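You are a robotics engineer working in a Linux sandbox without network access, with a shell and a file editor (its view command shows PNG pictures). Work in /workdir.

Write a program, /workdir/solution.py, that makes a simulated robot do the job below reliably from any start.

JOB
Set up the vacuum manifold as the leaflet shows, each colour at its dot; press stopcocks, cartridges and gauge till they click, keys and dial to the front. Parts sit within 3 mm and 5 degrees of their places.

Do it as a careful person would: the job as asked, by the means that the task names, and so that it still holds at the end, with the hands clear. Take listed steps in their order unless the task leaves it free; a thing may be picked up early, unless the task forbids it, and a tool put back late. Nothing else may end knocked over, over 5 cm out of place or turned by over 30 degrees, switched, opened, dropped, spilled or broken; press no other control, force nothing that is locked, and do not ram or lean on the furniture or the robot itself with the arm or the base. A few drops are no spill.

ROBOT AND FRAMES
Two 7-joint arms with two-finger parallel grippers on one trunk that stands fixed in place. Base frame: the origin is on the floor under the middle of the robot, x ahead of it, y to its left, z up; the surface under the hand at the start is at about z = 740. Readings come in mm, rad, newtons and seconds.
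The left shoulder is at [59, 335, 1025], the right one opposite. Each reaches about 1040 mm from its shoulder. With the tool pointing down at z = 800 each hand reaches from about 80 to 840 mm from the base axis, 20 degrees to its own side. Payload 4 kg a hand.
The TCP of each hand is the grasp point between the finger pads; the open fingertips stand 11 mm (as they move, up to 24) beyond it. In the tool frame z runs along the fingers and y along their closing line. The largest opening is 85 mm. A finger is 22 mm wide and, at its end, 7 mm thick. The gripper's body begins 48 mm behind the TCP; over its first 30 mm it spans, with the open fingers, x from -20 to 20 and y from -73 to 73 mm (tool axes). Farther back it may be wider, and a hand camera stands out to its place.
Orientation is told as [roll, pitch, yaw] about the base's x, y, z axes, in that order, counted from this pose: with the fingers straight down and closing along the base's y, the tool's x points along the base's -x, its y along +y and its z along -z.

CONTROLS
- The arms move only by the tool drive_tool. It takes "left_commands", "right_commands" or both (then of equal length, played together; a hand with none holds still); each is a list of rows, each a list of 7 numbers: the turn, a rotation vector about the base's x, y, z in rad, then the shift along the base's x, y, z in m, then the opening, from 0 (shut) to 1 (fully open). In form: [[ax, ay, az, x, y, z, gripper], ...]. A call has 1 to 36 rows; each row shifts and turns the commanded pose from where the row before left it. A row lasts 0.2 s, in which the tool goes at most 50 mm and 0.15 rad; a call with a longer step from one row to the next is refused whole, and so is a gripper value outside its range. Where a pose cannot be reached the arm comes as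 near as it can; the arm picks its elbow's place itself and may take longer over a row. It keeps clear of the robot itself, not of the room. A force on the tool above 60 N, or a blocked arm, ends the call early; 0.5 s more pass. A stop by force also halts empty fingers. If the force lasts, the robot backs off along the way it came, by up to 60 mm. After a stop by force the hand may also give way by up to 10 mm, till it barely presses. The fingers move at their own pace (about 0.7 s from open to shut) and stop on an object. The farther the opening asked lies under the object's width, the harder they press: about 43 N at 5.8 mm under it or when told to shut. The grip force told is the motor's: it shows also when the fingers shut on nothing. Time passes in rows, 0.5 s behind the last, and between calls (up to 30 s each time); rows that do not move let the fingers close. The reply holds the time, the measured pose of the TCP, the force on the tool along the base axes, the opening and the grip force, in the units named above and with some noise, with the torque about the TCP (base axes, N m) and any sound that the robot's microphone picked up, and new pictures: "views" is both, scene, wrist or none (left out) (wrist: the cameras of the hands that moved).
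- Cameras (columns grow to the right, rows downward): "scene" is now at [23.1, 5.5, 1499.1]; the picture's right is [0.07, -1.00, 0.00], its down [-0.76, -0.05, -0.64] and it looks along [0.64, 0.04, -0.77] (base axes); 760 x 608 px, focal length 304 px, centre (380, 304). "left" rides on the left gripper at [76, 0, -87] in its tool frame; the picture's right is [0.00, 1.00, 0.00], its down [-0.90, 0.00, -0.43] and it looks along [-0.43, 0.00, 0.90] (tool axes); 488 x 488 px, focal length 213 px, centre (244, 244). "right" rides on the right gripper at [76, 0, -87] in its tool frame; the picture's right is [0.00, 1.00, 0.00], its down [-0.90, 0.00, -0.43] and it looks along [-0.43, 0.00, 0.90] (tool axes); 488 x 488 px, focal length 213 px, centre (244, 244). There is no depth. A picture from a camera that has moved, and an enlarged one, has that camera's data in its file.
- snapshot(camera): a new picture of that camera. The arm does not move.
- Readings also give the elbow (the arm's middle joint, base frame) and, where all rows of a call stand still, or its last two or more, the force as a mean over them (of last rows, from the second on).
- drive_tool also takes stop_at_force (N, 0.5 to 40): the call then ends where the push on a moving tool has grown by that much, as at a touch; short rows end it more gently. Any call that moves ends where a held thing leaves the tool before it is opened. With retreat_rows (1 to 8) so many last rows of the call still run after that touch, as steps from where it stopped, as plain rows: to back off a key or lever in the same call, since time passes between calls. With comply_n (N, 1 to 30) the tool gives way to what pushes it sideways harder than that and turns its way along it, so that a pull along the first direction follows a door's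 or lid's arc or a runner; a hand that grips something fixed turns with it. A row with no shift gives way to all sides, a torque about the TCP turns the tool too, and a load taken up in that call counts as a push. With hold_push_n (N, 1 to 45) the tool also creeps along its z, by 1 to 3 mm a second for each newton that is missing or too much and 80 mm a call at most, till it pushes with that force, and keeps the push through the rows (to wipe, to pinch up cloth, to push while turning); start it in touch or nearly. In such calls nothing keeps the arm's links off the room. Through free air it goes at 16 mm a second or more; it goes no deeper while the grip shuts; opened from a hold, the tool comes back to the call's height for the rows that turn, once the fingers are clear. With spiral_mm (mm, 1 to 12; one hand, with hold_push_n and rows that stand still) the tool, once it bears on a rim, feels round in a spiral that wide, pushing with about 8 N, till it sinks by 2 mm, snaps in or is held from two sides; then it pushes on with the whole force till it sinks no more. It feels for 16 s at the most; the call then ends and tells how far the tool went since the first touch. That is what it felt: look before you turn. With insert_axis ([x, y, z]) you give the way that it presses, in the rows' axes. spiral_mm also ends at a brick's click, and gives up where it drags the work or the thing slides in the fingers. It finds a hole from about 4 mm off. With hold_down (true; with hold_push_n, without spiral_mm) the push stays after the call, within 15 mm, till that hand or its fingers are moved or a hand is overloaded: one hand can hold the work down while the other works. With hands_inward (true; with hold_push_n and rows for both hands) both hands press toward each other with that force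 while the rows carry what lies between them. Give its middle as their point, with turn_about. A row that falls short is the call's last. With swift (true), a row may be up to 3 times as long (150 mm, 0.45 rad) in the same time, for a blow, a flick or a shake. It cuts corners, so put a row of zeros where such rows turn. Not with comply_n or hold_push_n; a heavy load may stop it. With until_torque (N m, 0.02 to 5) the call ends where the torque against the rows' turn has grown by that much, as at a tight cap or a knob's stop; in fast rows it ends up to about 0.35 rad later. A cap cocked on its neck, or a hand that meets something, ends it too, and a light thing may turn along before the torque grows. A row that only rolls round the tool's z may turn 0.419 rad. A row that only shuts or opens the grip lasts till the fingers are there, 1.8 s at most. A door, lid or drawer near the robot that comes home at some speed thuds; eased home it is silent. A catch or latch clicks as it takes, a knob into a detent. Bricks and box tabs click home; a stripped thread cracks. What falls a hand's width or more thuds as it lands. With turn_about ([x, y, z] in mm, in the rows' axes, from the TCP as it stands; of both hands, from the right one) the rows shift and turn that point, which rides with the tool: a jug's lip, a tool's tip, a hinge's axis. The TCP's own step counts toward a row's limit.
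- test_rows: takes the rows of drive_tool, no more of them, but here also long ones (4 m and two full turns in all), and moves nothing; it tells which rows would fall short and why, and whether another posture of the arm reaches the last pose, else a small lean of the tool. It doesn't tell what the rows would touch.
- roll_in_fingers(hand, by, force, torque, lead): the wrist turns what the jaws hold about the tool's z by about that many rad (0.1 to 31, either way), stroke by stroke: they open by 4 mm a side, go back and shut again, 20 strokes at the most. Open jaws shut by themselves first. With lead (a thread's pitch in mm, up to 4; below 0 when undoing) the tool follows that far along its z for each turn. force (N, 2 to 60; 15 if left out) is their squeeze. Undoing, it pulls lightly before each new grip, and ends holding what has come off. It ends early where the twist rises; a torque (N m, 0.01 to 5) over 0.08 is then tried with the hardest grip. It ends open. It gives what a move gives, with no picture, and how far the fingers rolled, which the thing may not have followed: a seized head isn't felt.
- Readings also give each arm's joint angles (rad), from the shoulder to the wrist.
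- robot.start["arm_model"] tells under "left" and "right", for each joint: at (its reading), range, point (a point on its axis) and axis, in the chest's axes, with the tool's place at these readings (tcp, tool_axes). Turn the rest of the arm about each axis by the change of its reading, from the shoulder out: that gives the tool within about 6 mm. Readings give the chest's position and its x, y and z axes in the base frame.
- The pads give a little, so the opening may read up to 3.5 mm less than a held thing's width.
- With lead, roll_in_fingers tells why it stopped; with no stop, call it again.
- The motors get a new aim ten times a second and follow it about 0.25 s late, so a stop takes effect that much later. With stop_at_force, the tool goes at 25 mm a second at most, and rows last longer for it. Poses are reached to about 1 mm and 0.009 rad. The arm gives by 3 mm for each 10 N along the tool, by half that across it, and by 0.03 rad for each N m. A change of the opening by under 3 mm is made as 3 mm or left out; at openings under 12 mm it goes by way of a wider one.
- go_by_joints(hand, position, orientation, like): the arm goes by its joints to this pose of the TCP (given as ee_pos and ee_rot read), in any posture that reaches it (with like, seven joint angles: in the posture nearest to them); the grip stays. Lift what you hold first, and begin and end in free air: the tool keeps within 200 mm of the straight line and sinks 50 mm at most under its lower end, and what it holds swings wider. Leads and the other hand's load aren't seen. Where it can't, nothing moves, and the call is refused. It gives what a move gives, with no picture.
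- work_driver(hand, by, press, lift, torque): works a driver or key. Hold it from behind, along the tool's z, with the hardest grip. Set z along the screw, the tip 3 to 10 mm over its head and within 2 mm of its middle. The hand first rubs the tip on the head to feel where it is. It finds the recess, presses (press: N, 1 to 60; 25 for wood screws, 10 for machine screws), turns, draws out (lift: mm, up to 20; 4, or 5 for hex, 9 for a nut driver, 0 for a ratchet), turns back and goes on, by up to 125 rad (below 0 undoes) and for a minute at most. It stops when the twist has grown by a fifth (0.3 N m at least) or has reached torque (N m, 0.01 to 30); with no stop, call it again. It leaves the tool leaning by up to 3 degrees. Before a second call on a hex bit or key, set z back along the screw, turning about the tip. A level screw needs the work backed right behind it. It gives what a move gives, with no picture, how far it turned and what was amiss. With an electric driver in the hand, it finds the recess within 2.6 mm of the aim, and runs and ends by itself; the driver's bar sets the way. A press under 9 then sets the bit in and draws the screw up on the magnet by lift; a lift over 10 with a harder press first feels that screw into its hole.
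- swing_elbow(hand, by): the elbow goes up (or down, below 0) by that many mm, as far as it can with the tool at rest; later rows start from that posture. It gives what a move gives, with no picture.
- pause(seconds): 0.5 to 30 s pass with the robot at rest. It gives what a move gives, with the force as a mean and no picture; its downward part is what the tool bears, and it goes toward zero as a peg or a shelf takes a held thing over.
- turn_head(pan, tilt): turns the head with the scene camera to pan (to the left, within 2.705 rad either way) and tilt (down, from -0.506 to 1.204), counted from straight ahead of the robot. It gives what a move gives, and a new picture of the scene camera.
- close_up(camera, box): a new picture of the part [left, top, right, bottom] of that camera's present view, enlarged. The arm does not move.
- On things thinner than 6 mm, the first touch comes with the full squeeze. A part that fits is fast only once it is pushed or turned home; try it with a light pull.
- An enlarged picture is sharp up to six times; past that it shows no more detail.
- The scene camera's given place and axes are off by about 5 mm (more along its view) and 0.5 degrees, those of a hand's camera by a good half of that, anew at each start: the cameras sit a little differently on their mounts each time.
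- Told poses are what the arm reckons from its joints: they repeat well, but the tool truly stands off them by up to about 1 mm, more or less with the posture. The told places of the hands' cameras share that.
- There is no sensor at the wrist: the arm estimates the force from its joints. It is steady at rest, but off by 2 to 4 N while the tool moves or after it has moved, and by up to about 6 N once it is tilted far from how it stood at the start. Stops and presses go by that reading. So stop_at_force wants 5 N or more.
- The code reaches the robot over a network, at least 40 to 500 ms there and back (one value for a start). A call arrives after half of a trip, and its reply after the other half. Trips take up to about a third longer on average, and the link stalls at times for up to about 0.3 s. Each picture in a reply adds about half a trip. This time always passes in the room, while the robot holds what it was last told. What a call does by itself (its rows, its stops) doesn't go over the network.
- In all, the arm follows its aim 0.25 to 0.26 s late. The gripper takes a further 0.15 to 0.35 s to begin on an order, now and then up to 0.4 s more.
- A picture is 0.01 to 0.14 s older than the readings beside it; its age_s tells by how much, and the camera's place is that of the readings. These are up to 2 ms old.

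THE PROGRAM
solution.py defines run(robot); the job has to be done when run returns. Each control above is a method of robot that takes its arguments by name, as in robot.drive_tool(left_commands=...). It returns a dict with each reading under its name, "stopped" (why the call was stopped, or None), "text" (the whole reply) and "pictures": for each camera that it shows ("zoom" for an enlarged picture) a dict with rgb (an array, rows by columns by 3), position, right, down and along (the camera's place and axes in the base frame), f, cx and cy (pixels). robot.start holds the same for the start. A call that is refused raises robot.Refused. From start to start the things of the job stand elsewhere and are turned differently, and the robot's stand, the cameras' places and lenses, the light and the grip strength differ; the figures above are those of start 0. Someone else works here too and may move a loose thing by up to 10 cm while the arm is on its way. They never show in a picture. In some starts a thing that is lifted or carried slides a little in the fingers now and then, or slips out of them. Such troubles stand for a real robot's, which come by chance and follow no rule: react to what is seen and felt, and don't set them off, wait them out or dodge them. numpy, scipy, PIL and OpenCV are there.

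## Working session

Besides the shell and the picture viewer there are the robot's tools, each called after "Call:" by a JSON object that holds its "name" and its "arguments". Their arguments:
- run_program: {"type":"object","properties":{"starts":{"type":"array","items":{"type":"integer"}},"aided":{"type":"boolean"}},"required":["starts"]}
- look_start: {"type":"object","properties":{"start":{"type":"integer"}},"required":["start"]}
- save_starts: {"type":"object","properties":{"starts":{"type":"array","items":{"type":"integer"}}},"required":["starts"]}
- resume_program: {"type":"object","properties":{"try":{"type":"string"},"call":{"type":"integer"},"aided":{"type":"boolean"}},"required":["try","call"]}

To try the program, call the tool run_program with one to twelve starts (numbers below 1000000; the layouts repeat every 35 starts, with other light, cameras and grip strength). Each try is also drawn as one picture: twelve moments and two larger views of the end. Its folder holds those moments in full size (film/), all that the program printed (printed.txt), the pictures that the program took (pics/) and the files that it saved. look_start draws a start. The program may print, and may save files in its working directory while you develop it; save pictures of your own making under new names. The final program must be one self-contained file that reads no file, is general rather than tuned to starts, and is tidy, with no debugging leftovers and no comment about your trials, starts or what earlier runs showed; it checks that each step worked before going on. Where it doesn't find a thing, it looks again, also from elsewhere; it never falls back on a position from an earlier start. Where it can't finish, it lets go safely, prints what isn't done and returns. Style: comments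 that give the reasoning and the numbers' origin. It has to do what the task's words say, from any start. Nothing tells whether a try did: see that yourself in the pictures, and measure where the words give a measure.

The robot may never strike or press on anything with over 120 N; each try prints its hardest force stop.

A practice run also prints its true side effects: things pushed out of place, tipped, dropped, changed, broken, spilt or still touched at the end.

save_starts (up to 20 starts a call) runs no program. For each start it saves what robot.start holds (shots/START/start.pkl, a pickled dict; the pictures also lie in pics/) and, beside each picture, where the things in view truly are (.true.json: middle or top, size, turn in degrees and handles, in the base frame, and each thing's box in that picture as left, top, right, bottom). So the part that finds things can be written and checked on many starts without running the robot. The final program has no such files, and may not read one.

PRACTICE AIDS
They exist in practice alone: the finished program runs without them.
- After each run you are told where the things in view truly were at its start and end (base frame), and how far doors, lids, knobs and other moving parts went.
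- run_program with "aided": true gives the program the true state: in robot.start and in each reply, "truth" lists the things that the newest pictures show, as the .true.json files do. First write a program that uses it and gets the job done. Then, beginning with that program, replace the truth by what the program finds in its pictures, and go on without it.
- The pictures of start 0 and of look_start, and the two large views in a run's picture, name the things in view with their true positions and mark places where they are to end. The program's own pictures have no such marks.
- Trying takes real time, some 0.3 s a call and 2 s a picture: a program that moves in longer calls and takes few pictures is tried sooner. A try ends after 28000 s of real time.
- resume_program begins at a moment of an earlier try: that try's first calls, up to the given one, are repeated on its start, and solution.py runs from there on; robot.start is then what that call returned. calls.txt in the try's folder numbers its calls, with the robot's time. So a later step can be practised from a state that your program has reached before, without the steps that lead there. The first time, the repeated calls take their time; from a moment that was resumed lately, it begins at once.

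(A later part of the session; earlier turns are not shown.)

```bash
cd /workdir; cat src/d_plan.py src/e_hand.py
```

```text
# ------------------------------------------------------------------ planning

DOWN = spin(np.pi, Y)                       # the tool with its fingers down, closing along y
UPPER_ARM, FOREARM, WRIST_TO_TCP = 421, 314, 310        # from the robot's arm model
LENS = (76, 0, -87)                         # the hand's camera in the tool's frame


def wrist_of(tools):
    return origin(tools) - WRIST_TO_TCP * tools[..., :3, 2]


def posture(shoulder, tools):
    """For an arm with its elbow up: the wrist as seen from the shoulder, and the last three
    joints' roll (0 with the hand bent downward), bend and twist (0 with the camera outward)."""
    wrist = wrist_of(tools) - shoulder
    stretch, way = norm(wrist)[..., None], unit(wrist)
    cosine = np.clip((FOREARM ** 2 + stretch ** 2 - UPPER_ARM ** 2) / (2 * FOREARM * stretch), -1, 1)
    forearm = way * cosine - unit(Z - way * way[..., 2:]) * np.sqrt(1 - cosine ** 2)
    x, y, z = (dot(forearm, tools[..., :3, i]) for i in range(3))
    aside, fingers = unit(np.cross(Z, way)), tools[..., :3, 2]
    roll = np.arctan2(dot(fingers, aside), dot(fingers, np.cross(aside, forearm)))
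    return wrist, roll, np.arccos(np.clip(z, -1, 1)), np.arctan2(y, x)


def strain(shoulder, tools):
    """A cost that is 0 in easy postures and infinite past the limits of fine control: an arm
    all but straight, a wrist over the shoulder, near the trunk or about to flip over, a joint at
    its end."""
    wrist, roll, bend, twist = posture(shoulder, tools)
    excess = np.maximum(0, [(value - easy) / (limit - easy) for value, easy, limit in (
        (norm(wrist), 640, 715), (norm(wrist[..., :2]), 400, 320), (wrist[..., 0], 280, 180),
        (abs(roll), 1.1, 1.5), (bend, 0.7, 0.45), (bend, 1.6, 1.9), (abs(twist), rad(90), rad(145)),
        (tilt(tools @ DOWN), 0, rad(61)))])
    return np.where(excess.max(0) > 1, np.inf, 2 * (excess ** 2).sum(0))


def between(shoulder, start, end):
    """Poses on a way that swings the wrist round the shoulder, and that turns the last joint
    the way it can go, which need not be the shorter one."""
    ends = np.array([start, end])
    wrist, _, _, twist = posture(shoulder, ends)
    bearing = np.arctan2(wrist[:, 1], wrist[:, 0])
    local = spin(-bearing) @ attitude(ends)
    lean = unit(np.cross(-Z, local[:, :3, 2])) * tilt(local @ DOWN)[:, None]
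    yaw = heading(pose(turn=-lean) @ local)
    values = np.c_[bearing, norm(wrist[:, :2]), origin(ends)[:, 2], twist + wrapped(yaw - twist), lean]
    count = 2 + int(max(norm(origin(end) - origin(start)) / 35, abs(np.diff(values[:, 3]))[0] / 0.1,
                        norm(rotvec(inv(start) @ end)) / 0.1))
    bearing, radius, height, yaw, *lean = np.linspace(*values, count).T
    turns = spin(bearing) @ pose(turn=np.transpose(lean)) @ spin(yaw) @ spin(np.pi, X)
    spots = (shoulder + radius[:, None] * spin(bearing)[:, :3, 0] + WRIST_TO_TCP * turns[:, :3, 2])
    return pose(np.c_[spots[:, :2], height]) @ turns


def pinches(width, bearings, leans, depth):
    """Tool poses that pinch the z axis, with the fingertips' lowest corner at height 0.
    A leaning pad is set so that the axis enters it within `depth` of that height."""
    side = np.where(leans < 0, -1.0, 1.0)[:, None]
    aside = np.minimum(11 * np.cos(leans), depth / np.maximum(np.tan(abs(leans)), 1e-6))[:, None]
    corner = -11 * side * X + finger_reach(width) * Z
    tools = pose(side * aside * X) @ spin(leans, Y) @ DOWN @ pose(-corner)
    return (spin(bearings)[:, None] @ tools).reshape(-1, 4, 4)


ACROSS, ALONG, ANY_WAY = rad([0, 180]), rad([90, 270]), circle(24)
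LEANS = rad(np.arange(-52.5, 53, 7.5))
# `spot` is where the fingertips end, in the part's frame: as deep as leaves them clear of its
# seat. `widths` are the opening when holding and when coming or going. In a grip that is not
# `firm` the part swings when it is pushed.
Grip = namedtuple('Grip', 'spot widths bearings cost leans depth firm', defaults=(0, LEANS, 2, True))
GRIPS = {
    'vial': [Grip((0, 0, 28), (18, 26), ANY_WAY), Grip((0, 0, 38), (18, 26), ANY_WAY, 1)],
    'chamber': [Grip((x, 0, 45), (58, 66), ACROSS, abs(x) / 15) for x in (0, -20, 20, -40, 40)],
    'plate': [Grip((x, 0, 6.8), (58, 66), ACROSS, abs(x) / 15) for x in (0, -20, 20, -40, 40)] + [
        Grip((STATION['blue'], 0, 18.8), (13, 21), ANY_WAY, 4)],
    # The key is too narrow to bear a pad. The fingers go beside it, and open only so far as
    # the next station leaves room; else they take the collar above it.
    'stopcock': [Grip((0, 0, 12), (13.6, 18.5), ALONG),
                 Grip((0, 0, 25.8), (13.6, 21), ANY_WAY, 1, depth=0.5, firm=False)],
    'gauge': [Grip((0, 0, 32), (16, 24), ACROSS), Grip((0, 0, 33), (44, 52), ALONG, 2)],
    # From a lean of 30 degrees on, the pads pass under the flange and hold the barrel along
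    # 20 mm; else they meet the flange alone.
    'cartridge': [Grip((0, 0, 15), (15, 27), ANY_WAY, 0, LEANS[abs(LEANS) > rad(29)], 5.5),
                  Grip((0, 0, 22), (15, 27), ANY_WAY, 0.5, LEANS[abs(LEANS) > rad(44)], 5.5),
                  Grip((0, 0, 45), (20.8, 28), ANY_WAY, firm=False)]}
# Tool poses in a part's frame, with the grip and the cost of each.
Options = namedtuple('Options', 'tools grips costs')


def spread(grips):
    """All the tool poses that these grips allow."""
    groups = [pose(g.spot) @ pinches(g.widths[0], g.bearings, g.leans, g.depth) for g in grips]
    grips = [grip for grip, group in zip(grips, groups) for _ in group]
    return Options(np.concatenate(groups), grips, np.array([grip.cost for grip in grips], float))


@lru_cache
def upright_grasps(kind):
    tools, grips, costs = spread(GRIPS[kind])
    # The camera should see the part's foot, which the gauge's case hides up to 35 degrees.
    _, behind, above = unit(carry(tools, [LENS])[:, 0]).T
    need = {'gauge': 38, 'plate': 0, 'chamber': 0}.get(kind, 25)
    costs += np.clip((rad(need) - np.arccos(above)) / rad(12), 0, 1.5)
    if kind == 'stopcock':      # from behind, the collar hides the key from about 35 degrees on
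        costs += np.clip((np.arcsin(behind) - rad(33)) / rad(3), 0, 4)
    return Options(tools, grips, costs)


def for_pushing(options):
    """The options with a cost on weak grips that outweighs a stopover."""
    return options._replace(costs=options.costs + [11 * (not grip.firm) for grip in options.grips])


def pokes(thing):
    """Ways to press on a part's top: flat with shut fingers, or else with the edge of the
    fingertips, held 6 mm apart so that they bear on the rim and not in the bore."""
    top = (0, 0, thing.height)
    return spread([Grip(top, (0, 0), ANY_WAY, 0, rad([0]), 1),
                   Grip(top, (6, 6), ANY_WAY, 2, rad([-30, -15, 15, 30]), 0)])


def level_frame(kind, at):
    """A fallen part's frame turned so that x runs to its top and y is level; for the gauge, as
    level as a pair of its sides can be."""
    roll = np.arctan2(-at[2, 1], -at[2, 0])
    return spin(np.round(roll / rad(90)) * rad(90) if kind == 'gauge' else roll) @ spin(rad(-90), Y)


def lying_grips(length, radius, corners, middles, widths):
    """Grips in a level frame; the fingertips end 2 mm over what the part lies on, or else 3.5.
    A hand can't lean by more than 60 degrees, so one that is to stand a part up slants by about
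    45 and holds it with a corner of the pads. Upright fingers can only move it to a better place:
    by its sides or, next to a wall, by its two ends."""
    slants = rad([-52.5, -45, -37.5, 37.5, 45, 52.5])
    ways = ([(x, 0, widths, ACROSS, slants, i / 2) for i, x in enumerate(corners)]
            + [(x, 0, own or widths, ACROSS, rad([0]), i) for i, (x, own) in enumerate(middles)]
            + [(length / 2, y, (length, length + 8), ALONG, rad([0]), 2 + abs(y) / 7) for y in (0, -7, 7)])
    return [Grip((x, y, gap - radius), widths, bearings, cost + gap - 2, leans, 0.01, False)
            for x, y, widths, bearings, leans, cost in ways for gap in (2, 3.5)]


BY_TIP = (-4.5, (5.8, 14))
LYING = {'vial': lying_grips(52, 9, (40, 46), ((26, None), (5, None), (47, None)), (18, 26)),
         'stopcock': lying_grips(31.9, 6.8, (28.5, 30, 31.5), ((17, None), (37, None), BY_TIP), (13.6, 21)),
         'cartridge': lying_grips(62, 9, (36, 26), ((30, None), (8, None), (62, (20.8, 28))), (15, 27)),
         'gauge': lying_grips(65.6, 8, (43.6,), ((43.6, None),), (44, 52)),
         'gauge on its rim': lying_grips(65.6, 12, (43.6,), ((43.6, None),), (16, 24))}


def grasps(thing, at):
    """The ways to take a part that stands or lies at this pose."""
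    if tilt(at) < rad(30) or not thing.small:
        return upright_grasps(thing.kind)
    frame = level_frame(thing.kind, at)
    on_rim = thing.kind == 'gauge' and abs(frame[1, 1]) > 0.5
    tools, grips, costs = spread(LYING['gauge on its rim' if on_rim else thing.kind])
    tools = frame @ tools
    if thing.kind == 'stopcock':        # the fingers have to come down past the key
        key = (thing.shape[-2:].skin(2) - np.arange(0, 30, 2)[:, None, None] * at[2, :3]).reshape(-1, 3)
        for i, (tool, grip) in enumerate(zip(tools, grips)):
            if union(map(fingers_shape, grip.widths)).moved(tool).distance(key).min() < 0.8:
                costs[i] = np.inf
    return Options(tools, grips, costs)


@lru_cache
def hand_skin(*widths):
    """Points on the fingers and on the rest of the hand, at all these openings."""
    return (np.vstack([fingers_shape(width).skin(4) for width in widths]),
            wrist_shape(max(widths)).skin(13))


class Heights:
    """Maps of how high things stand, each grown sideways by a margin. A hand that is above them
    can also come and go straight down and up."""

    MARGINS = (2, 4, 8, 15, 25)
    CORNER, SIZE = np.array([100, -700]), np.array([1100, 1600])

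    def __init__(self, shape, leaflet, table):
        self.to_leaflet, self.side = inv(leaflet.at), table[0, 1]
        self.maps = {m: np.full(self.SIZE[::-1], TABLE_Z, np.float32) for m in self.MARGINS}
        # A solid whose top slopes is drawn in terraces: each reaches out to the next corners down.
        terraces = []
        for corners in shape.corners():
            tops = np.unique(corners[:, 2].round())[::-1]
            for top, below in zip(tops, tops[1:] if len(tops) > 1 else tops):
                terraces.append((min(top + 0.5, corners[:, 2].max()), corners[corners[:, 2] > below - 0.6]))
        for top, corners in sorted(terraces, key=lambda terrace: terrace[0]):
            hull = cv2.convexHull(np.rint((corners[:, :2] - self.CORNER) * 16).astype(np.int32))
            for margin, heights in self.maps.items():
                cv2.fillConvexPoly(heights, hull, top, shift=4)
                cv2.polylines(heights, [hull], True, top, 2 * margin - 1, shift=4)

    def ground(self, points, margin=2):
        cell = np.clip(np.rint(points[..., :2] - self.CORNER), 0, self.SIZE - 1).astype(int)
        return self.maps[margin][cell[..., 1], cell[..., 0]]

    def lift(self, points, margin):
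        """How far these points have to rise to be above everything."""
        # The leaflet's slope is carried on sideways, 80 mm farther back, to fence off the wall
        # and what stands along it.
        x, y, _ = np.moveaxis(carry(self.to_leaflet, points), -1, 0)
        slope = TABLE_Z + (y + margin + 5 - 80 * (abs(x) > 216 + margin)) / np.tan(LEAFLET_LEAN)
        return (np.maximum(self.ground(points, margin), slope) - points[..., 2]).max(-1)

    def crowding(self, tool, widths):
        """A cost for how close the hand comes to other things while it shuts or opens."""
        fingers, wrist = (carry(tool, skin) for skin in hand_skin(*widths))
        if wrist[:, 1].min() < self.side:       # a second wall stands just past the table's right edge
            return np.inf
        for near, far, cost in zip(self.MARGINS, self.MARGINS[1:], (np.inf, 3, 1.2, 0.4)):
            if self.lift(fingers, near) > -1.2 or self.lift(wrist, far) > -5:
                return cost
        return 0


Plan = namedtuple('Plan', 'cost hand grasp grip goal')


def best_plan(hand, heights, start, goals, options, penalty=0):
    """The cheapest grasp and goal to take a part from `start` (None if it is in the hand).
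    Crowding is slow to work out, so it is added in the order of the other costs."""
    tools, grips, costs = options
    total = costs + strain(hand.shoulder, goals[:, None] @ tools) + np.reshape(penalty, (-1, 1))
    if start is not None:
        total += strain(hand.shoulder, start @ tools)
    best, known = Plan(np.inf, hand, None, None, None), {}
    for g, t in zip(*np.unravel_index(np.argsort(total, axis=None), total.shape)):
        cost = total[g, t]
        if cost >= best.cost:
            break
        for at in (start, goals[g]):
            if at is not None and cost < best.cost:
                tool = at @ tools[t]
                key = (tool.round(2) + 0.0).tobytes(), grips[t].widths
                if key not in known:
                    known[key] = heights.crowding(tool, grips[t].widths)
                cost += known[key]
        if cost < best.cost:
            best = Plan(cost, hand, tools[t], grips[t], g)
    return best

# --------------------------------------------------------------------- hands

class Trouble(Exception):
    """A step did not work. The room's model is left so that it can be tried again."""


@contextmanager
def carrying_on():
    """Tells of a trouble and goes on after the block."""
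    try:
        yield
    except Trouble as trouble:
        print(trouble)


class Link:
    """Calls the robot, and keeps its latest readings and the clicks that it has heard."""

    def __init__(self, robot):
        self.robot, self.readings, self.clicks = robot, dict(robot.start), 0

    def __call__(self, control, **arguments):
        try:
            reply = getattr(self.robot, control)(**arguments)
        except self.robot.Refused as refusal:
            raise Trouble(f'{control} was refused: {refusal}') from refusal
        self.readings.update(reply)
        self.clicks += any(line.startswith('heard') and ('snap' in line or 'click' in line)
                           for line in reply['text'].splitlines())
        return reply


class Hand:
    FULL_WIDTH = 85
    GIVE = 0.7          # mm that the arm yields for each newton, as measured pressing down

    def __init__(self, link, side):
        self.link, self.side = link, side
        self.sign = 1 if side == 'left' else -1
        self.shoulder = np.array([59, 335 * self.sign, 1025])
        self.camera = Camera(shift=3, turn=0.35)
        self.lens = View(link.readings['pictures'][side], self.camera, None)
        self.eye = inv(self.at) @ self.lens.told
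        self.opening = self.FULL_WIDTH
        # The thing held, its pose in the tool's frame, and the kind of grip.
        self.load = self.hold = self.style = None
        # Out of the other hand's way, out of the head's view, and short of the side wall.
        spot, yaw = ((380, 560, 1000), 215) if side == 'left' else ((420, -330, 1000), 180)
        self.rest = pose(spot, rad(yaw) * Z) @ DOWN

    def reading(self, name):
        return np.array(self.link.readings[f'{self.side}_{name}'], float)

    @property
    def at(self):
        turn = Rotation.from_euler('xyz', self.reading('ee_rot')).as_rotvec()
        return pose(self.reading('ee_pos'), turn) @ DOWN

    @property
    def width(self):
        return float(self.reading('grip_width'))

    @property
    def force(self):
        return self.reading('contact_force')

    @property
    def rolls(self):
        """Whether the fingers hold a stopcock's or port's round stem, which they don't square."""
        return self.width < 14.5

    @property
    def resting(self):
        return norm(origin(self.at) - origin(self.rest)) < 20

    @property
    def flipped(self):
        """Whether the wrist has gone over to its mirrored posture, which the planning doesn't know."""
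        roll, bend = self.reading('joint angles')[4:6]
        return bend < 0 or abs(roll) > 2

    @property
    def shape(self):
        return fingers_shape(self.width) + wrist_shape(self.width)

    def rows(self, poses, step=45):
        """Rows that lead through these poses, by at most `step` mm and 0.14 rad a row."""
        rows = []
        for a, b in zip(poses, poses[1:]):
            turn, shift = rotvec(b @ inv(a)), origin(b) - origin(a)
            count = int(max(norm(shift) / step, norm(turn) / 0.14)) + 1
            rows += [[*(turn / count), *(shift / count / 1000), self.opening / self.FULL_WIDTH]] * count
        return rows

    def drive(self, rows, **options):
        """Plays the rows; tells why they were cut short, if they were."""
        stopped = None
        while rows and not stopped:
            commands = {f'{self.side}_commands': np.array(rows[:36]).tolist()}
            stopped = self.link('drive_tool', views='none', **commands, **options)['stopped']
            rows = rows[36:]
        if self.load:
            self.load.at = self.at @ self.hold
            if self.width < self.style.widths[0] / 3 or 'left the tool' in (stopped or ''):
                thing, self.load = self.load, None
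                thing.found = False
                raise Trouble(f'the {thing.name} slipped out of the fingers')
        return stopped

    def take(self, thing, grip):
        self.load, self.hold, self.style = thing, inv(self.at) @ thing.at, grip
        thing.host = None

    def shift(self, by, step=45, **options):
        return self.drive(self.rows([np.eye(4), pose(by)], step), **options)

    def settle(self, goal, tries=3):
        """Closes in on a pose nearby. The motors' aims come in steps of 1 mm and 0.5 degrees,
        so half of that is as near as it is sure to get."""
        for _ in range(tries):
            miss = origin(goal) - origin(self.at)
            if max(*abs(miss[:2]), abs(miss[2]) / 2) < 0.55 and norm(rotvec(goal @ inv(self.at))) < 0.01:
                return
            if self.drive(self.rows([self.at, goal], 20)):
                raise Trouble(f'the {self.side} hand was stopped')
        if norm(origin(goal) - origin(self.at)) > 2.5:
            raise Trouble(f'the {self.side} hand does not get there')

    def grip(self, opening):
        self.opening = min(opening, self.FULL_WIDTH)
        self.shift((0, 0, 0))

    def sink(self, height):
        """Goes down till it bears with 8 N on something that is expected at about this height.
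        The stop makes the arm give way, so that it is left with no load, sideways or down."""
        way = pose(np.outer([self.at[2, 3], min(self.at[2, 3], height + 10), height - 12], Z))
        if not self.drive(self.rows(way[:2], 5) + self.rows(way[1:], 2), stop_at_force=8):
            self.shift((self.at[2, 3] - height + 12) * Z, 8)

    def unload(self, free):
        """Backs off till the push is gone; `free` is the force read before the touch."""
        for _ in range(4):
            push = (self.force - free)[2]
            if push < 3:
                return
            self.shift(0.9 * self.GIVE * push * Z, 8)

    def wiggle(self, radius):
        """Bears down with about 9 N while it goes twice round a small circle, and eases off."""
        turn = np.arange(17) * np.pi / 4
        way = np.c_[radius * np.cos(turn), radius * np.sin(turn), np.maximum(-3 * np.arange(17), -12)]
        start = origin(self.at)
        aim = origin(self.at) if self.drive(self.rows(pose([0 * Z, *way, way[-1] * Z]))) else start + way[-1] * Z
        self.shift((origin(self.at) - aim) * Z, 8)

    def press(self, free, most, lowest):
        """Pushes down by about 4 N at a time till something clicks, the push is at its most,
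        or the hand is under the height `lowest`; then backs off."""
        clicks, start, aim = self.link.clicks, origin(self.at), origin(self.at)
        for _ in range(25):
            push, at = self.force - free, origin(self.at)
            if self.link.clicks > clicks or push[2] > most or at[2] < lowest:
                break
            # The arm swerves under load, which shows as a side force or as a drift; both are
            # steered against, to keep the push straight.
            step = np.append((0.15 * push + 0.6 * (start - at))[:2], -3)
            aim = origin(self.at) if self.shift(step, 3) else aim + step
        self.shift(origin(self.at) - aim, 8)
        self.unload(free)

    def unwind(self):
        """Brings the wrist's joints to the middle of their ranges, high over the table."""
        self.shift(max(1000 - self.at[2, 3], 0) * Z)
        bearing = np.arctan2(*(origin(self.at) - self.shoulder)[1::-1])
        spot = self.shoulder + spin(bearing)[:3, :3] @ (480, 0, -25)
        self.link('go_by_joints', hand=self.side, position=spot.tolist(),
                  orientation=[0, 0, float(wrapped(bearing + np.pi))],
                  like=[float(-self.sign * bearing), 0.5, 0, 1.5, 0, 1.2, 0])

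    def raise_elbow(self):
        """The elbow drifts sideways as the hand turns; the planning counts on it being up."""
        way = unit(wrist_of(self.at) - self.shoulder)
        elbow = self.reading('elbow') - self.shoulder
        if abs(unit(elbow - way * (elbow @ way)) @ unit(np.cross(way, Z))) > np.sin(rad(20)):
            self.link('swing_elbow', hand=self.side, by=150)

    def picture(self, points=None):
        """The whole view, or the square that holds these points, enlarged up to three times."""
        if points is None:
            return self.link('snapshot', camera=self.side)['pictures'][self.side]
        self.lens.told = self.at @ self.eye
        q, full = self.lens.pixel(points), self.lens.size.min()
        side = int(np.clip(np.ptp(q, axis=0).max(), full / 3, full))
        corner = np.clip((q.min(0) + q.max(0) - side) / 2, 0, full - side).astype(int)
        frame = [*corner.tolist(), *(corner + side).tolist()]
        return self.link('close_up', camera=self.side, box=frame)['pictures']['zoom']
```

```bash
cd /workdir; cat src/f_room.py
```

```text
# ---------------------------------------------------------------------- room

# A thing counts as found from this colour score and this share of its edges on. Right matches
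# come to about twice as much; wrong ones fail at least one of the two.
SURE_SCORE, SURE_EDGES = 0.2, 0.45


def level(at, slide=6, turn=5):
    """The freedom of something that stands at a known height."""
    return freedom(at, [slide * X, slide * Y], [rad(turn) * Z])


def around(*things, margin=15):
    """Points that frame these things with some room to spare."""
    return np.vstack([thing.middle + (thing.size / 2 + margin) * np.vstack([np.eye(3), -np.eye(3)])
                      for thing in things])


class Room:
    """Knows where everything is, keeps that up to date, and moves the hands through it."""

    def __init__(self, link):
        self.link = link
        self.hands = [Hand(link, side) for side in ('left', 'right')]
        self.camera, self.table = Camera(shift=6, turn=0.5), WORK_AREA
        self.base, self.plate = Thing('base', base_shape()), Thing('plate', plate_shape())
        self.chamber, self.gauge = Thing('chamber', chamber_shape()), Thing('gauge', gauge_shape())
        self.leaflet = Thing('leaflet', leaflet_shape())
        self.racks = [Thing('rack', rack_shape(length)) for length in SLOTS]
        self.vials, self.stopcocks, self.cartridges = (
            [Thing(kind, shape(colour), colour) for colour in COLOURS] for kind, shape in (
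                ('vial', vial_shape), ('stopcock', stopcock_shape), ('cartridge', cartridge_shape)))
        # In the order in which they are looked for: what is found can't be taken for the rest.
        self.things = [self.base, self.plate, self.leaflet, *self.racks, self.gauge,
                       *self.stopcocks, *self.cartridges, self.chamber, *self.vials]

    # ---- the model

    def solids(self, without=()):
        return union(t.placed for t in self.things if t.known and t not in without)

    def stack(self, thing):
        """The thing with all that stands in it."""
        return [thing] + [t for t in self.things if t.found and t.host and t.host.rests_on(thing)]

    def move(self, thing, to):
        change = to @ inv(thing.at)
        for member in self.stack(thing):
            member.at = change @ member.at

    def whole(self, thing):
        """A stand-in that has the shape of the thing's whole stack."""
        shape = union(t.shape.moved(inv(thing.at) @ t.at) for t in self.stack(thing))
        return thing.copy(shape)

    def holder(self, thing):
        return next((hand for hand in self.hands if hand.load is thing), None)

    def heights(self, hand=None, without=()):
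        """What stands on the table; for a hand that includes the other one at rest."""
        solids = self.solids([hand and hand.load, *without])
        if hand:
            other = self.hands[hand is self.hands[0]]
            solids += other.shape.moved(other.rest)
        return Heights(solids, self.leaflet, self.table)

    # ---- moving

    def clear_height(self, hand, heights, tools, *openings):
        """How far the hand with its load has to rise from these poses to pass over everything."""
        points = np.vstack(hand_skin(round(hand.width), *openings))
        if hand.load:
            points = np.vstack([points, carry(hand.hold, hand.load.shape.skin(6))])
        return heights.lift(carry(tools, points), 15) + 15

    def travel(self, hand, goal, opening=None):
        """Goes straight up, across at a clear height and straight down. A load is kept as low as
        that allows, so that it doesn't fall far if it slips."""
        other = self.hands[hand is self.hands[0]]
        if goal is not hand.rest and not other.resting:
            self.travel(other, other.rest)
        if hand.flipped:
            hand.unwind()
        way = between(hand.shoulder, hand.at, goal)
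        opening = hand.opening if opening is None else opening
        lift = self.clear_height(hand, self.heights(hand), way, opening or round(hand.width))
        need = way[:, 2, 3] + lift
        if need.max() > 1150:
            raise Trouble(f'there is no way for the {hand.side} hand')
        if hand.load:
            need = np.maximum(maximum_filter1d(need, 3), min(way[[0, -1], 2, 3]))
            way[:, 2, 3] = np.minimum(np.maximum.accumulate(need), np.maximum.accumulate(need[::-1])[::-1])
        else:
            way[:, 2, 3] = np.maximum(way[:, 2, 3], np.max(need[lift > 0], initial=0))
        # The arm rounds corners off, so it waits a row at each.
        step = 30 if hand.load else 45
        rows = hand.rows([hand.at, way[0], way[0]], step)
        hand.opening = opening
        stopped = hand.drive(rows + hand.rows([*way, way[-1], goal], step))
        if stopped or norm(origin(hand.at) - origin(goal)) > 10:
            raise Trouble(f'the {hand.side} hand did not get there ({stopped})')
        hand.raise_elbow()

    def park(self):
        for hand in self.hands:
            if not hand.resting:
                self.travel(hand, hand.rest)

    # ---- looking

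    def view(self, hand, points=None):
        picture = hand.picture(points)
        return View(picture, hand.camera, hand.shape.moved(hand.at)).balance(self.solids())

    def overview(self):
        """The table as the head sees it, enlarged four times, put together from six tiles."""
        self.park()
        tiles = [[self.link('close_up', camera='scene', box=[u, v, u + 190, v + 152])['pictures']['zoom']
                  for u in (95, 285, 475)] for v in (170, 322)]
        picture = dict(tiles[0][0], rgb=np.vstack([np.hstack([t['rgb'] for t in row]) for row in tiles]))
        blind = union(hand.shape.moved(hand.at) for hand in self.hands)
        view = View(picture, self.camera, blind).balance(self.solids())
        self.table = table_area(view)
        return view

    def viewpoint(self, hand, thing, attitudes):
        """(cost, tool pose) for a good look at a thing: near, in the clear part of the picture,
        and from about 40 degrees off the vertical, since a vial's band shows only from the side."""
        middle, reach = thing.middle, 140 + 0.4 * thing.size
        spots = np.vstack([grid(middle + height * Z, 150, 50) for height in (60, 100, 140, 180)])
        tools = (pose(spots)[:, None] @ attitudes).reshape(-1, 4, 4)
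        eyes = tools @ hand.eye
        sight = middle - origin(eyes)
        right, down, along = (dot(sight, eyes[:, :3, i]) for i in range(3))
        slant = np.arccos(-unit(sight)[:, 2])
        along = np.maximum(along, 1)
        cost = (strain(hand.shoulder, tools) + ((norm(sight) - reach) / 50) ** 2
                + ((slant - rad(38)) / rad(8 if thing.kind == 'vial' else 14)) ** 2
                + (right / along / 0.4) ** 2 + ((down / along + 0.2) / 0.25) ** 2)
        if thing.kind == 'stopcock':        # the key's direction shows best from the front or back
            cost += 10 * (unit(sight) @ thing.at[:3, 0]) ** 2
        heights, skin = self.heights(hand), thing.placed.skin(thing.size / 8)
        others = self.solids([hand.load, *self.stack(thing)])
        load = hand.load.shape.moved(hand.hold) if hand.load else union([])
        best = np.inf, None
        for i in np.argsort(cost)[:80]:
            if cost[i] >= best[0]:
                break
            if (self.clear_height(hand, heights, tools[i], hand.FULL_WIDTH) <= 0
                    and not heights.crowding(tools[i], (hand.FULL_WIDTH,)) > 1):
                rays = skin - origin(eyes[i])
                screens = others + load.moved(tools[i])
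                hidden = screens.cast(origin(eyes[i]), unit(rays))[0] < norm(rays) - 3
                best = min(best, (cost[i] + 8 * hidden.mean(), tools[i]), key=lambda b: b[0])
        return best

    def look_at(self, thing, hand=None, twists=(-60, 0, 60)):
        """Takes a hand to where it sees the thing well; gives that hand."""
        options = []
        for hand in [hand] if hand else self.hands:
            outward = spin(np.arctan2(*(thing.middle - hand.shoulder)[1::-1]))
            attitudes = np.array([outward @ spin(rad(lean), Y) @ spin(rad(180 + twist)) @ DOWN
                                  for lean in (15, 0, -15, -30, -45) for twist in twists])
            options.append((*self.viewpoint(hand, thing, attitudes), hand))
        _, tool, hand = min(options, key=lambda option: option[0] + 2 * option[2].resting)
        if tool is None:
            raise Trouble(f'there is no view of the {thing.name}')
        self.travel(hand, tool)
        return hand

    def trial(self, view, thing, motions, reach):
        """(share of edges found, pose) of a fit that starts up to `reach` mm off."""
        # A rack's shadow looks much like the rack, so what stands in it is measured with it.
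        copy = self.whole(thing) if thing.kind == 'rack' else thing.copy()
        span = int(np.clip(reach * view.scale(thing.middle), 4, 30))
        shares = fit([view], {copy: motions}, self.solids(self.stack(thing) if thing.kind == 'rack' else [thing]), (span, span, max(span // 2, 4), 4, 3))
        return shares[copy], copy.at

    def measure(self, view, thing, motions, reach=3, least=SURE_EDGES):
        """Moves the thing to where it fits the view; tells whether it does."""
        share, at = self.trial(view, thing, motions, reach)
        if share > least:
            self.move(thing, at)
        return share > least

    def spot(self, view, thing, stances, places, step, least=(SURE_SCORE, SURE_EDGES)):
        """Searches by colours, then fits the edges; tells whether the thing was found."""
        before, labels = thing.at, view.unexplained(self.solids(self.stack(thing)))
        score, at = search(view, labels, self.whole(thing), stances, places, step)
        if score < least[0]:
            return False
        self.move(thing, at)
        found, thing.found = thing.found, True
        if self.measure(view, thing, level(at), 2 + thing.size / 30, least[1]):
            return True
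        self.move(thing, before)
        thing.found = found
        return False

    def track(self, view, thing, radius):
        """Looks for a thing within this distance of where it was: by its edges alone, which
        also works where it shows only in part, and unless that fits well, by its colours too."""
        share, at = self.trial(view, thing, level(thing.at), min(radius, 3 + thing.size / 60))
        if share < 0.8 and self.spot(view, thing, [attitude(thing.at)], grid(origin(thing.at), radius, 2),
                                     2, least=(0.1, max(share, SURE_EDGES))):
            return True
        if share > SURE_EDGES:
            self.move(thing, at)
        return share > SURE_EDGES

    def find_key(self, view, stopcock, at, within):
        """This pose of a stopcock, turned by up to `within` to where its key shows. The body fits
        whichever way the small key points, so the key is fitted alone, from starts 8 degrees apart."""
        others = view.within(self.solids([stopcock]) + stopcock.shape[:-2].moved(at), 0, view.size)
        span = int(np.clip(1.3 * view.scale(origin(at)), 3, 30))
        best = SURE_EDGES, 0
        for start in np.arange(-within, within + 0.01, rad(8)):
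            key = Thing('key', stopcock.shape[-2:], at=at @ spin(start))
            share = fit([view], {key: freedom(key.at, 0.4 * np.eye(3), [rad(4) * key.at[:3, 2]])},
                        others, (span, 3))[key]
            turn = heading(inv(at) @ key.at)
            best = max(best, (share - 0.15 * min(abs(turn) / rad(6), 1), turn))    # ties stay put
        return at @ spin(best[1])

    def review(self, view):
        """Marks as lost whatever this view shows to be gone from its place."""
        for thing in self.things:
            if thing.found and not thing.host and not self.holder(thing) and view.shows(thing):
                labels = view.unexplained(self.solids(self.stack(thing)))
                score, _ = matches(view, labels, self.whole(thing), [attitude(thing.at)],
                                   grid(origin(thing.at), 6, 1.5))[0]
                thing.found = score > -0.2

    def find(self, view, thing, least=(SURE_SCORE, SURE_EDGES)):
        """Looks all over the table for a thing that stands on it."""
        step = 3 if thing.small else 6
        places = grid(np.append(self.table.mean(0), TABLE_Z), 800, step)
        stances = spin(np.zeros(1) if thing.kind in ROUND else circle(60))
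        if thing is self.leaflet:
            places, stances = places + 200 * X, spin(rad(np.arange(-120, -59, 3)))
        places = places[(in_area(places, self.table) | (thing is self.leaflet))
                        & view.inside(view.pixel(places))]
        if thing is not self.leaflet and self.leaflet.found:
            places = places[self.heights().lift(places[:, None], 2) < 1]
        return len(places) > 0 and self.spot(view, thing, stances, places, step, least)

    def resting_places(self, centre, radius, step, without=()):
        """Spots on the table and on what stands on it, short of the leaflet."""
        heights, places = self.heights(without=without), grid(centre, radius, step)
        places[:, 2] = heights.ground(places)
        return places[(heights.lift(places[:, None], 2) < 1) & (places[:, 2] < TABLE_Z + 110)
                      & in_area(places, self.table)]

    def find_fallen(self, view, thing):
        """Looks for a part that may lie or stand any way round, and on anything."""
        places = self.resting_places(thing.middle, 700, 5)
        places = places[view.inside(view.pixel(places))]
        if not len(places):
            return
        thing.host = None
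        stances = np.vstack([thing.stances(tilt_, 5) for tilt_ in rad([0, 90, 180] if thing.small else [0])])
        score, at = search(view, view.unexplained(self.solids()), thing, stances, places, 5)
        if score < SURE_SCORE:
            return
        # It is measured from close by; right fits have 0.7 of their edges, wrong ones up to 0.6.
        mark = Thing('mark', rod(thing.size / 2, both(7), 'any'), at=pose(carry(at, thing.height / 2 * Z)))
        best = SURE_EDGES
        for twists in ((-60, 0, 60), (-100, 100)):
            if best < 0.7:
                close = self.view(self.look_at(mark, twists=twists), around(mark, margin=30))
                for share, at in self.guesses(close, thing, origin(mark.at)):
                    if share > best:
                        best, thing.at, thing.found = share, at, True

    def guesses(self, view, thing, spot):
        """Yields (share of edges found, pose) for a part near this spot, one for each tilt."""
        others, places = self.solids([thing]), self.resting_places(spot, 30, 3, [thing])
        labels, heights = view.unexplained(others), self.heights(without=[thing])
        part = Thing(thing.kind, thing.shape, thing.colour)
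        for tilt_ in rad([0, 60, 90, 120, 180] if thing.small else [0]):
            score, part.at = search(view, labels, part, part.stances(tilt_, 3), places, 3)
            if score < SURE_SCORE:
                continue
            for spans in ((24, 18, 14), (14, 10, 6), (6, 4, 3)):
                if part.kind == 'stopcock' and spans[0] < 10:
                    part.at = self.find_key(view, thing, part.at, np.pi)
                loose = freedom(part.at, 4 * np.eye(3), rad(10) * np.eye(3), about=part.middle)
                share = fit([view], {part: loose}, others, spans)[part]
            upright = tilt(part.at) < rad(8)
            if upright:
                part.at = pose(carry(part.at, 10 * Z) - 10 * Z) @ spin(heading(part.at))
            # One view tells the distance to 3 mm or so. The part is moved along the line of sight
            # till it touches what is under it; what is beside it doesn't count.
            skin, sight = part.placed.skin(2), part.middle - origin(view.at)
            under = heights.ground(skin + 4.5 * np.array([X, -X, Y, -Y])[:, None]).min(0)
            gap = min((skin[:, 2] - under).min() + part.depths(upright), key=abs)
            yield share, pose(-gap * (abs(gap) < 8) * sight / sight[2]) @ part.at

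    def find_rack(self, view, rack, parts):
        """Finds a rack as it is stocked, and which part is in which slot. It takes three of
        them to make sure of a rack."""
        def slot(x, part):
            return pose((x, 0, RACK_TOP - ENTRY[part.kind]))

        holes = SLOTS[round(rack.size)]
        if not rack.found:
            # The long rack is told from the short one, and end from end, by its gauge.
            bare = rack.copy(rack.shape + union(t.shape.moved(slot(holes[-1], t))
                                                for t in parts if t is self.gauge))
            if not self.find(view, bare, least=(SURE_SCORE, 0)):
                return
            rack.at = bare.at
        labels = view.unexplained(self.solids([rack, *parts]))
        for part in parts:
            part.host = rack
        best = [[matches(view, labels, part, [attitude(rack.at)],
                         grid(origin(rack.at @ slot(x, part)), 15, 1.5), 1)[0] for x in holes]
                for part in parts]
        scores = np.array([[score for score, _ in row] for row in best])
        pairs = [(i, k) for i, k in zip(*linear_sum_assignment(-scores)) if scores[i, k] > SURE_SCORE]
        if len(pairs) < 3:
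            return
        offsets = [origin(best[i][k][1]) - origin(rack.at @ slot(holes[k], parts[i])) for i, k in pairs]
        rack.found = True
        self.move(rack, pose(np.median(offsets, 0)) @ rack.at)
        for i, k in pairs:
            parts[i].home = Seat(rack, slot(holes[k], parts[i]), turns=24)
            parts[i].at, parts[i].found = parts[i].home.at, True
        self.measure(view, rack, level(rack.at), reach=5)

    def take_stock(self, view):
        """Looks in this view for all that is not known."""
        stock = dict(zip(self.racks, ([self.gauge, *self.stopcocks], self.cartridges)))
        for thing in self.things:
            if any(part.home is None for part in stock.get(thing, ())):
                self.find_rack(view, thing, stock[thing])
            elif not thing.found:
                if thing.kind not in PUSH_FITS and not (thing.seen and thing.small):
                    self.find(view, thing)
                if thing.seen and not thing.found and thing.kind in ENTRY:
                    self.find_fallen(view, thing)

    def missing(self, wanted=None):
        return [thing for thing in wanted or self.things if not thing.found]

    def survey(self, wanted=None):
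        """Looks for all that is not known: with the head, then from the hands till the wanted
        things are found. Gives the head's view."""
        overview = self.overview()
        self.review(overview)
        self.take_stock(overview)
        last = [thing.middle[:2] for thing in self.missing(wanted) if thing.seen]
        sweep = self.table[0] + [(250, 1000), (520, 1000), (520, 690), (250, 690), (250, 380), (520, 380)]
        for x, y in (*last, *sweep):
            if not self.missing(wanted):
                break
            hand = self.look_at(Thing('table', rod(130, (0, 1), 'any'), at=pose((x, y, TABLE_Z))))
            self.take_stock(self.view(hand))
        if self.missing(wanted):
            raise Trouble('not found: ' + ', '.join(thing.name for thing in self.missing(wanted)))
        return overview

    def calibrate(self):
        """Works out how the three cameras sit. Seen with a hand turned three ways, the base
        seems to wander by that camera's offset; the fit stops that. Tells whether it worked."""
        views = [self.survey([self.base, self.leaflet])]
        for hand, twist in itertools.product(self.hands, (-75, 0, 75)):
            self.look_at(self.base, hand, [twist])
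            views.append(self.view(hand, self.base.placed.corners().reshape(-1, 3)))
        self.park()
        base, rest, leads = self.base.copy(), self.solids([self.base]), []
        for view in views:
            _, base.at = search(view, view.unexplained(rest), base, [attitude(self.base.at)],
                                grid(origin(self.base.at), 30, 2), 2)
            adrift = freedom(base.at, 4 * np.eye(3), rad(0.7) * np.eye(3))
            if fit([view], {base: adrift}, rest, (14, 10, 6, 4))[base] > SURE_EDGES:
                leads.append(edges(view, base, rest, 3))
        base.at, cameras = self.base.at, [self.camera] + [hand.camera for hand in self.hands]
        # What the head saw before it was calibrated is up to 20 mm off.
        for thing in self.things:
            thing.found, thing.at, thing.host, thing.home = False, np.eye(4), None, None
        # The base's edges lie close side by side, so each view keeps to those that it has matched
        # by itself till the cameras nearly agree.
        return len(leads) >= len(views) - 1 and fit(
            views, {base: level(base.at)}, rest, (60, 6, 4, 3), cameras, leads)[base] > SURE_EDGES
```

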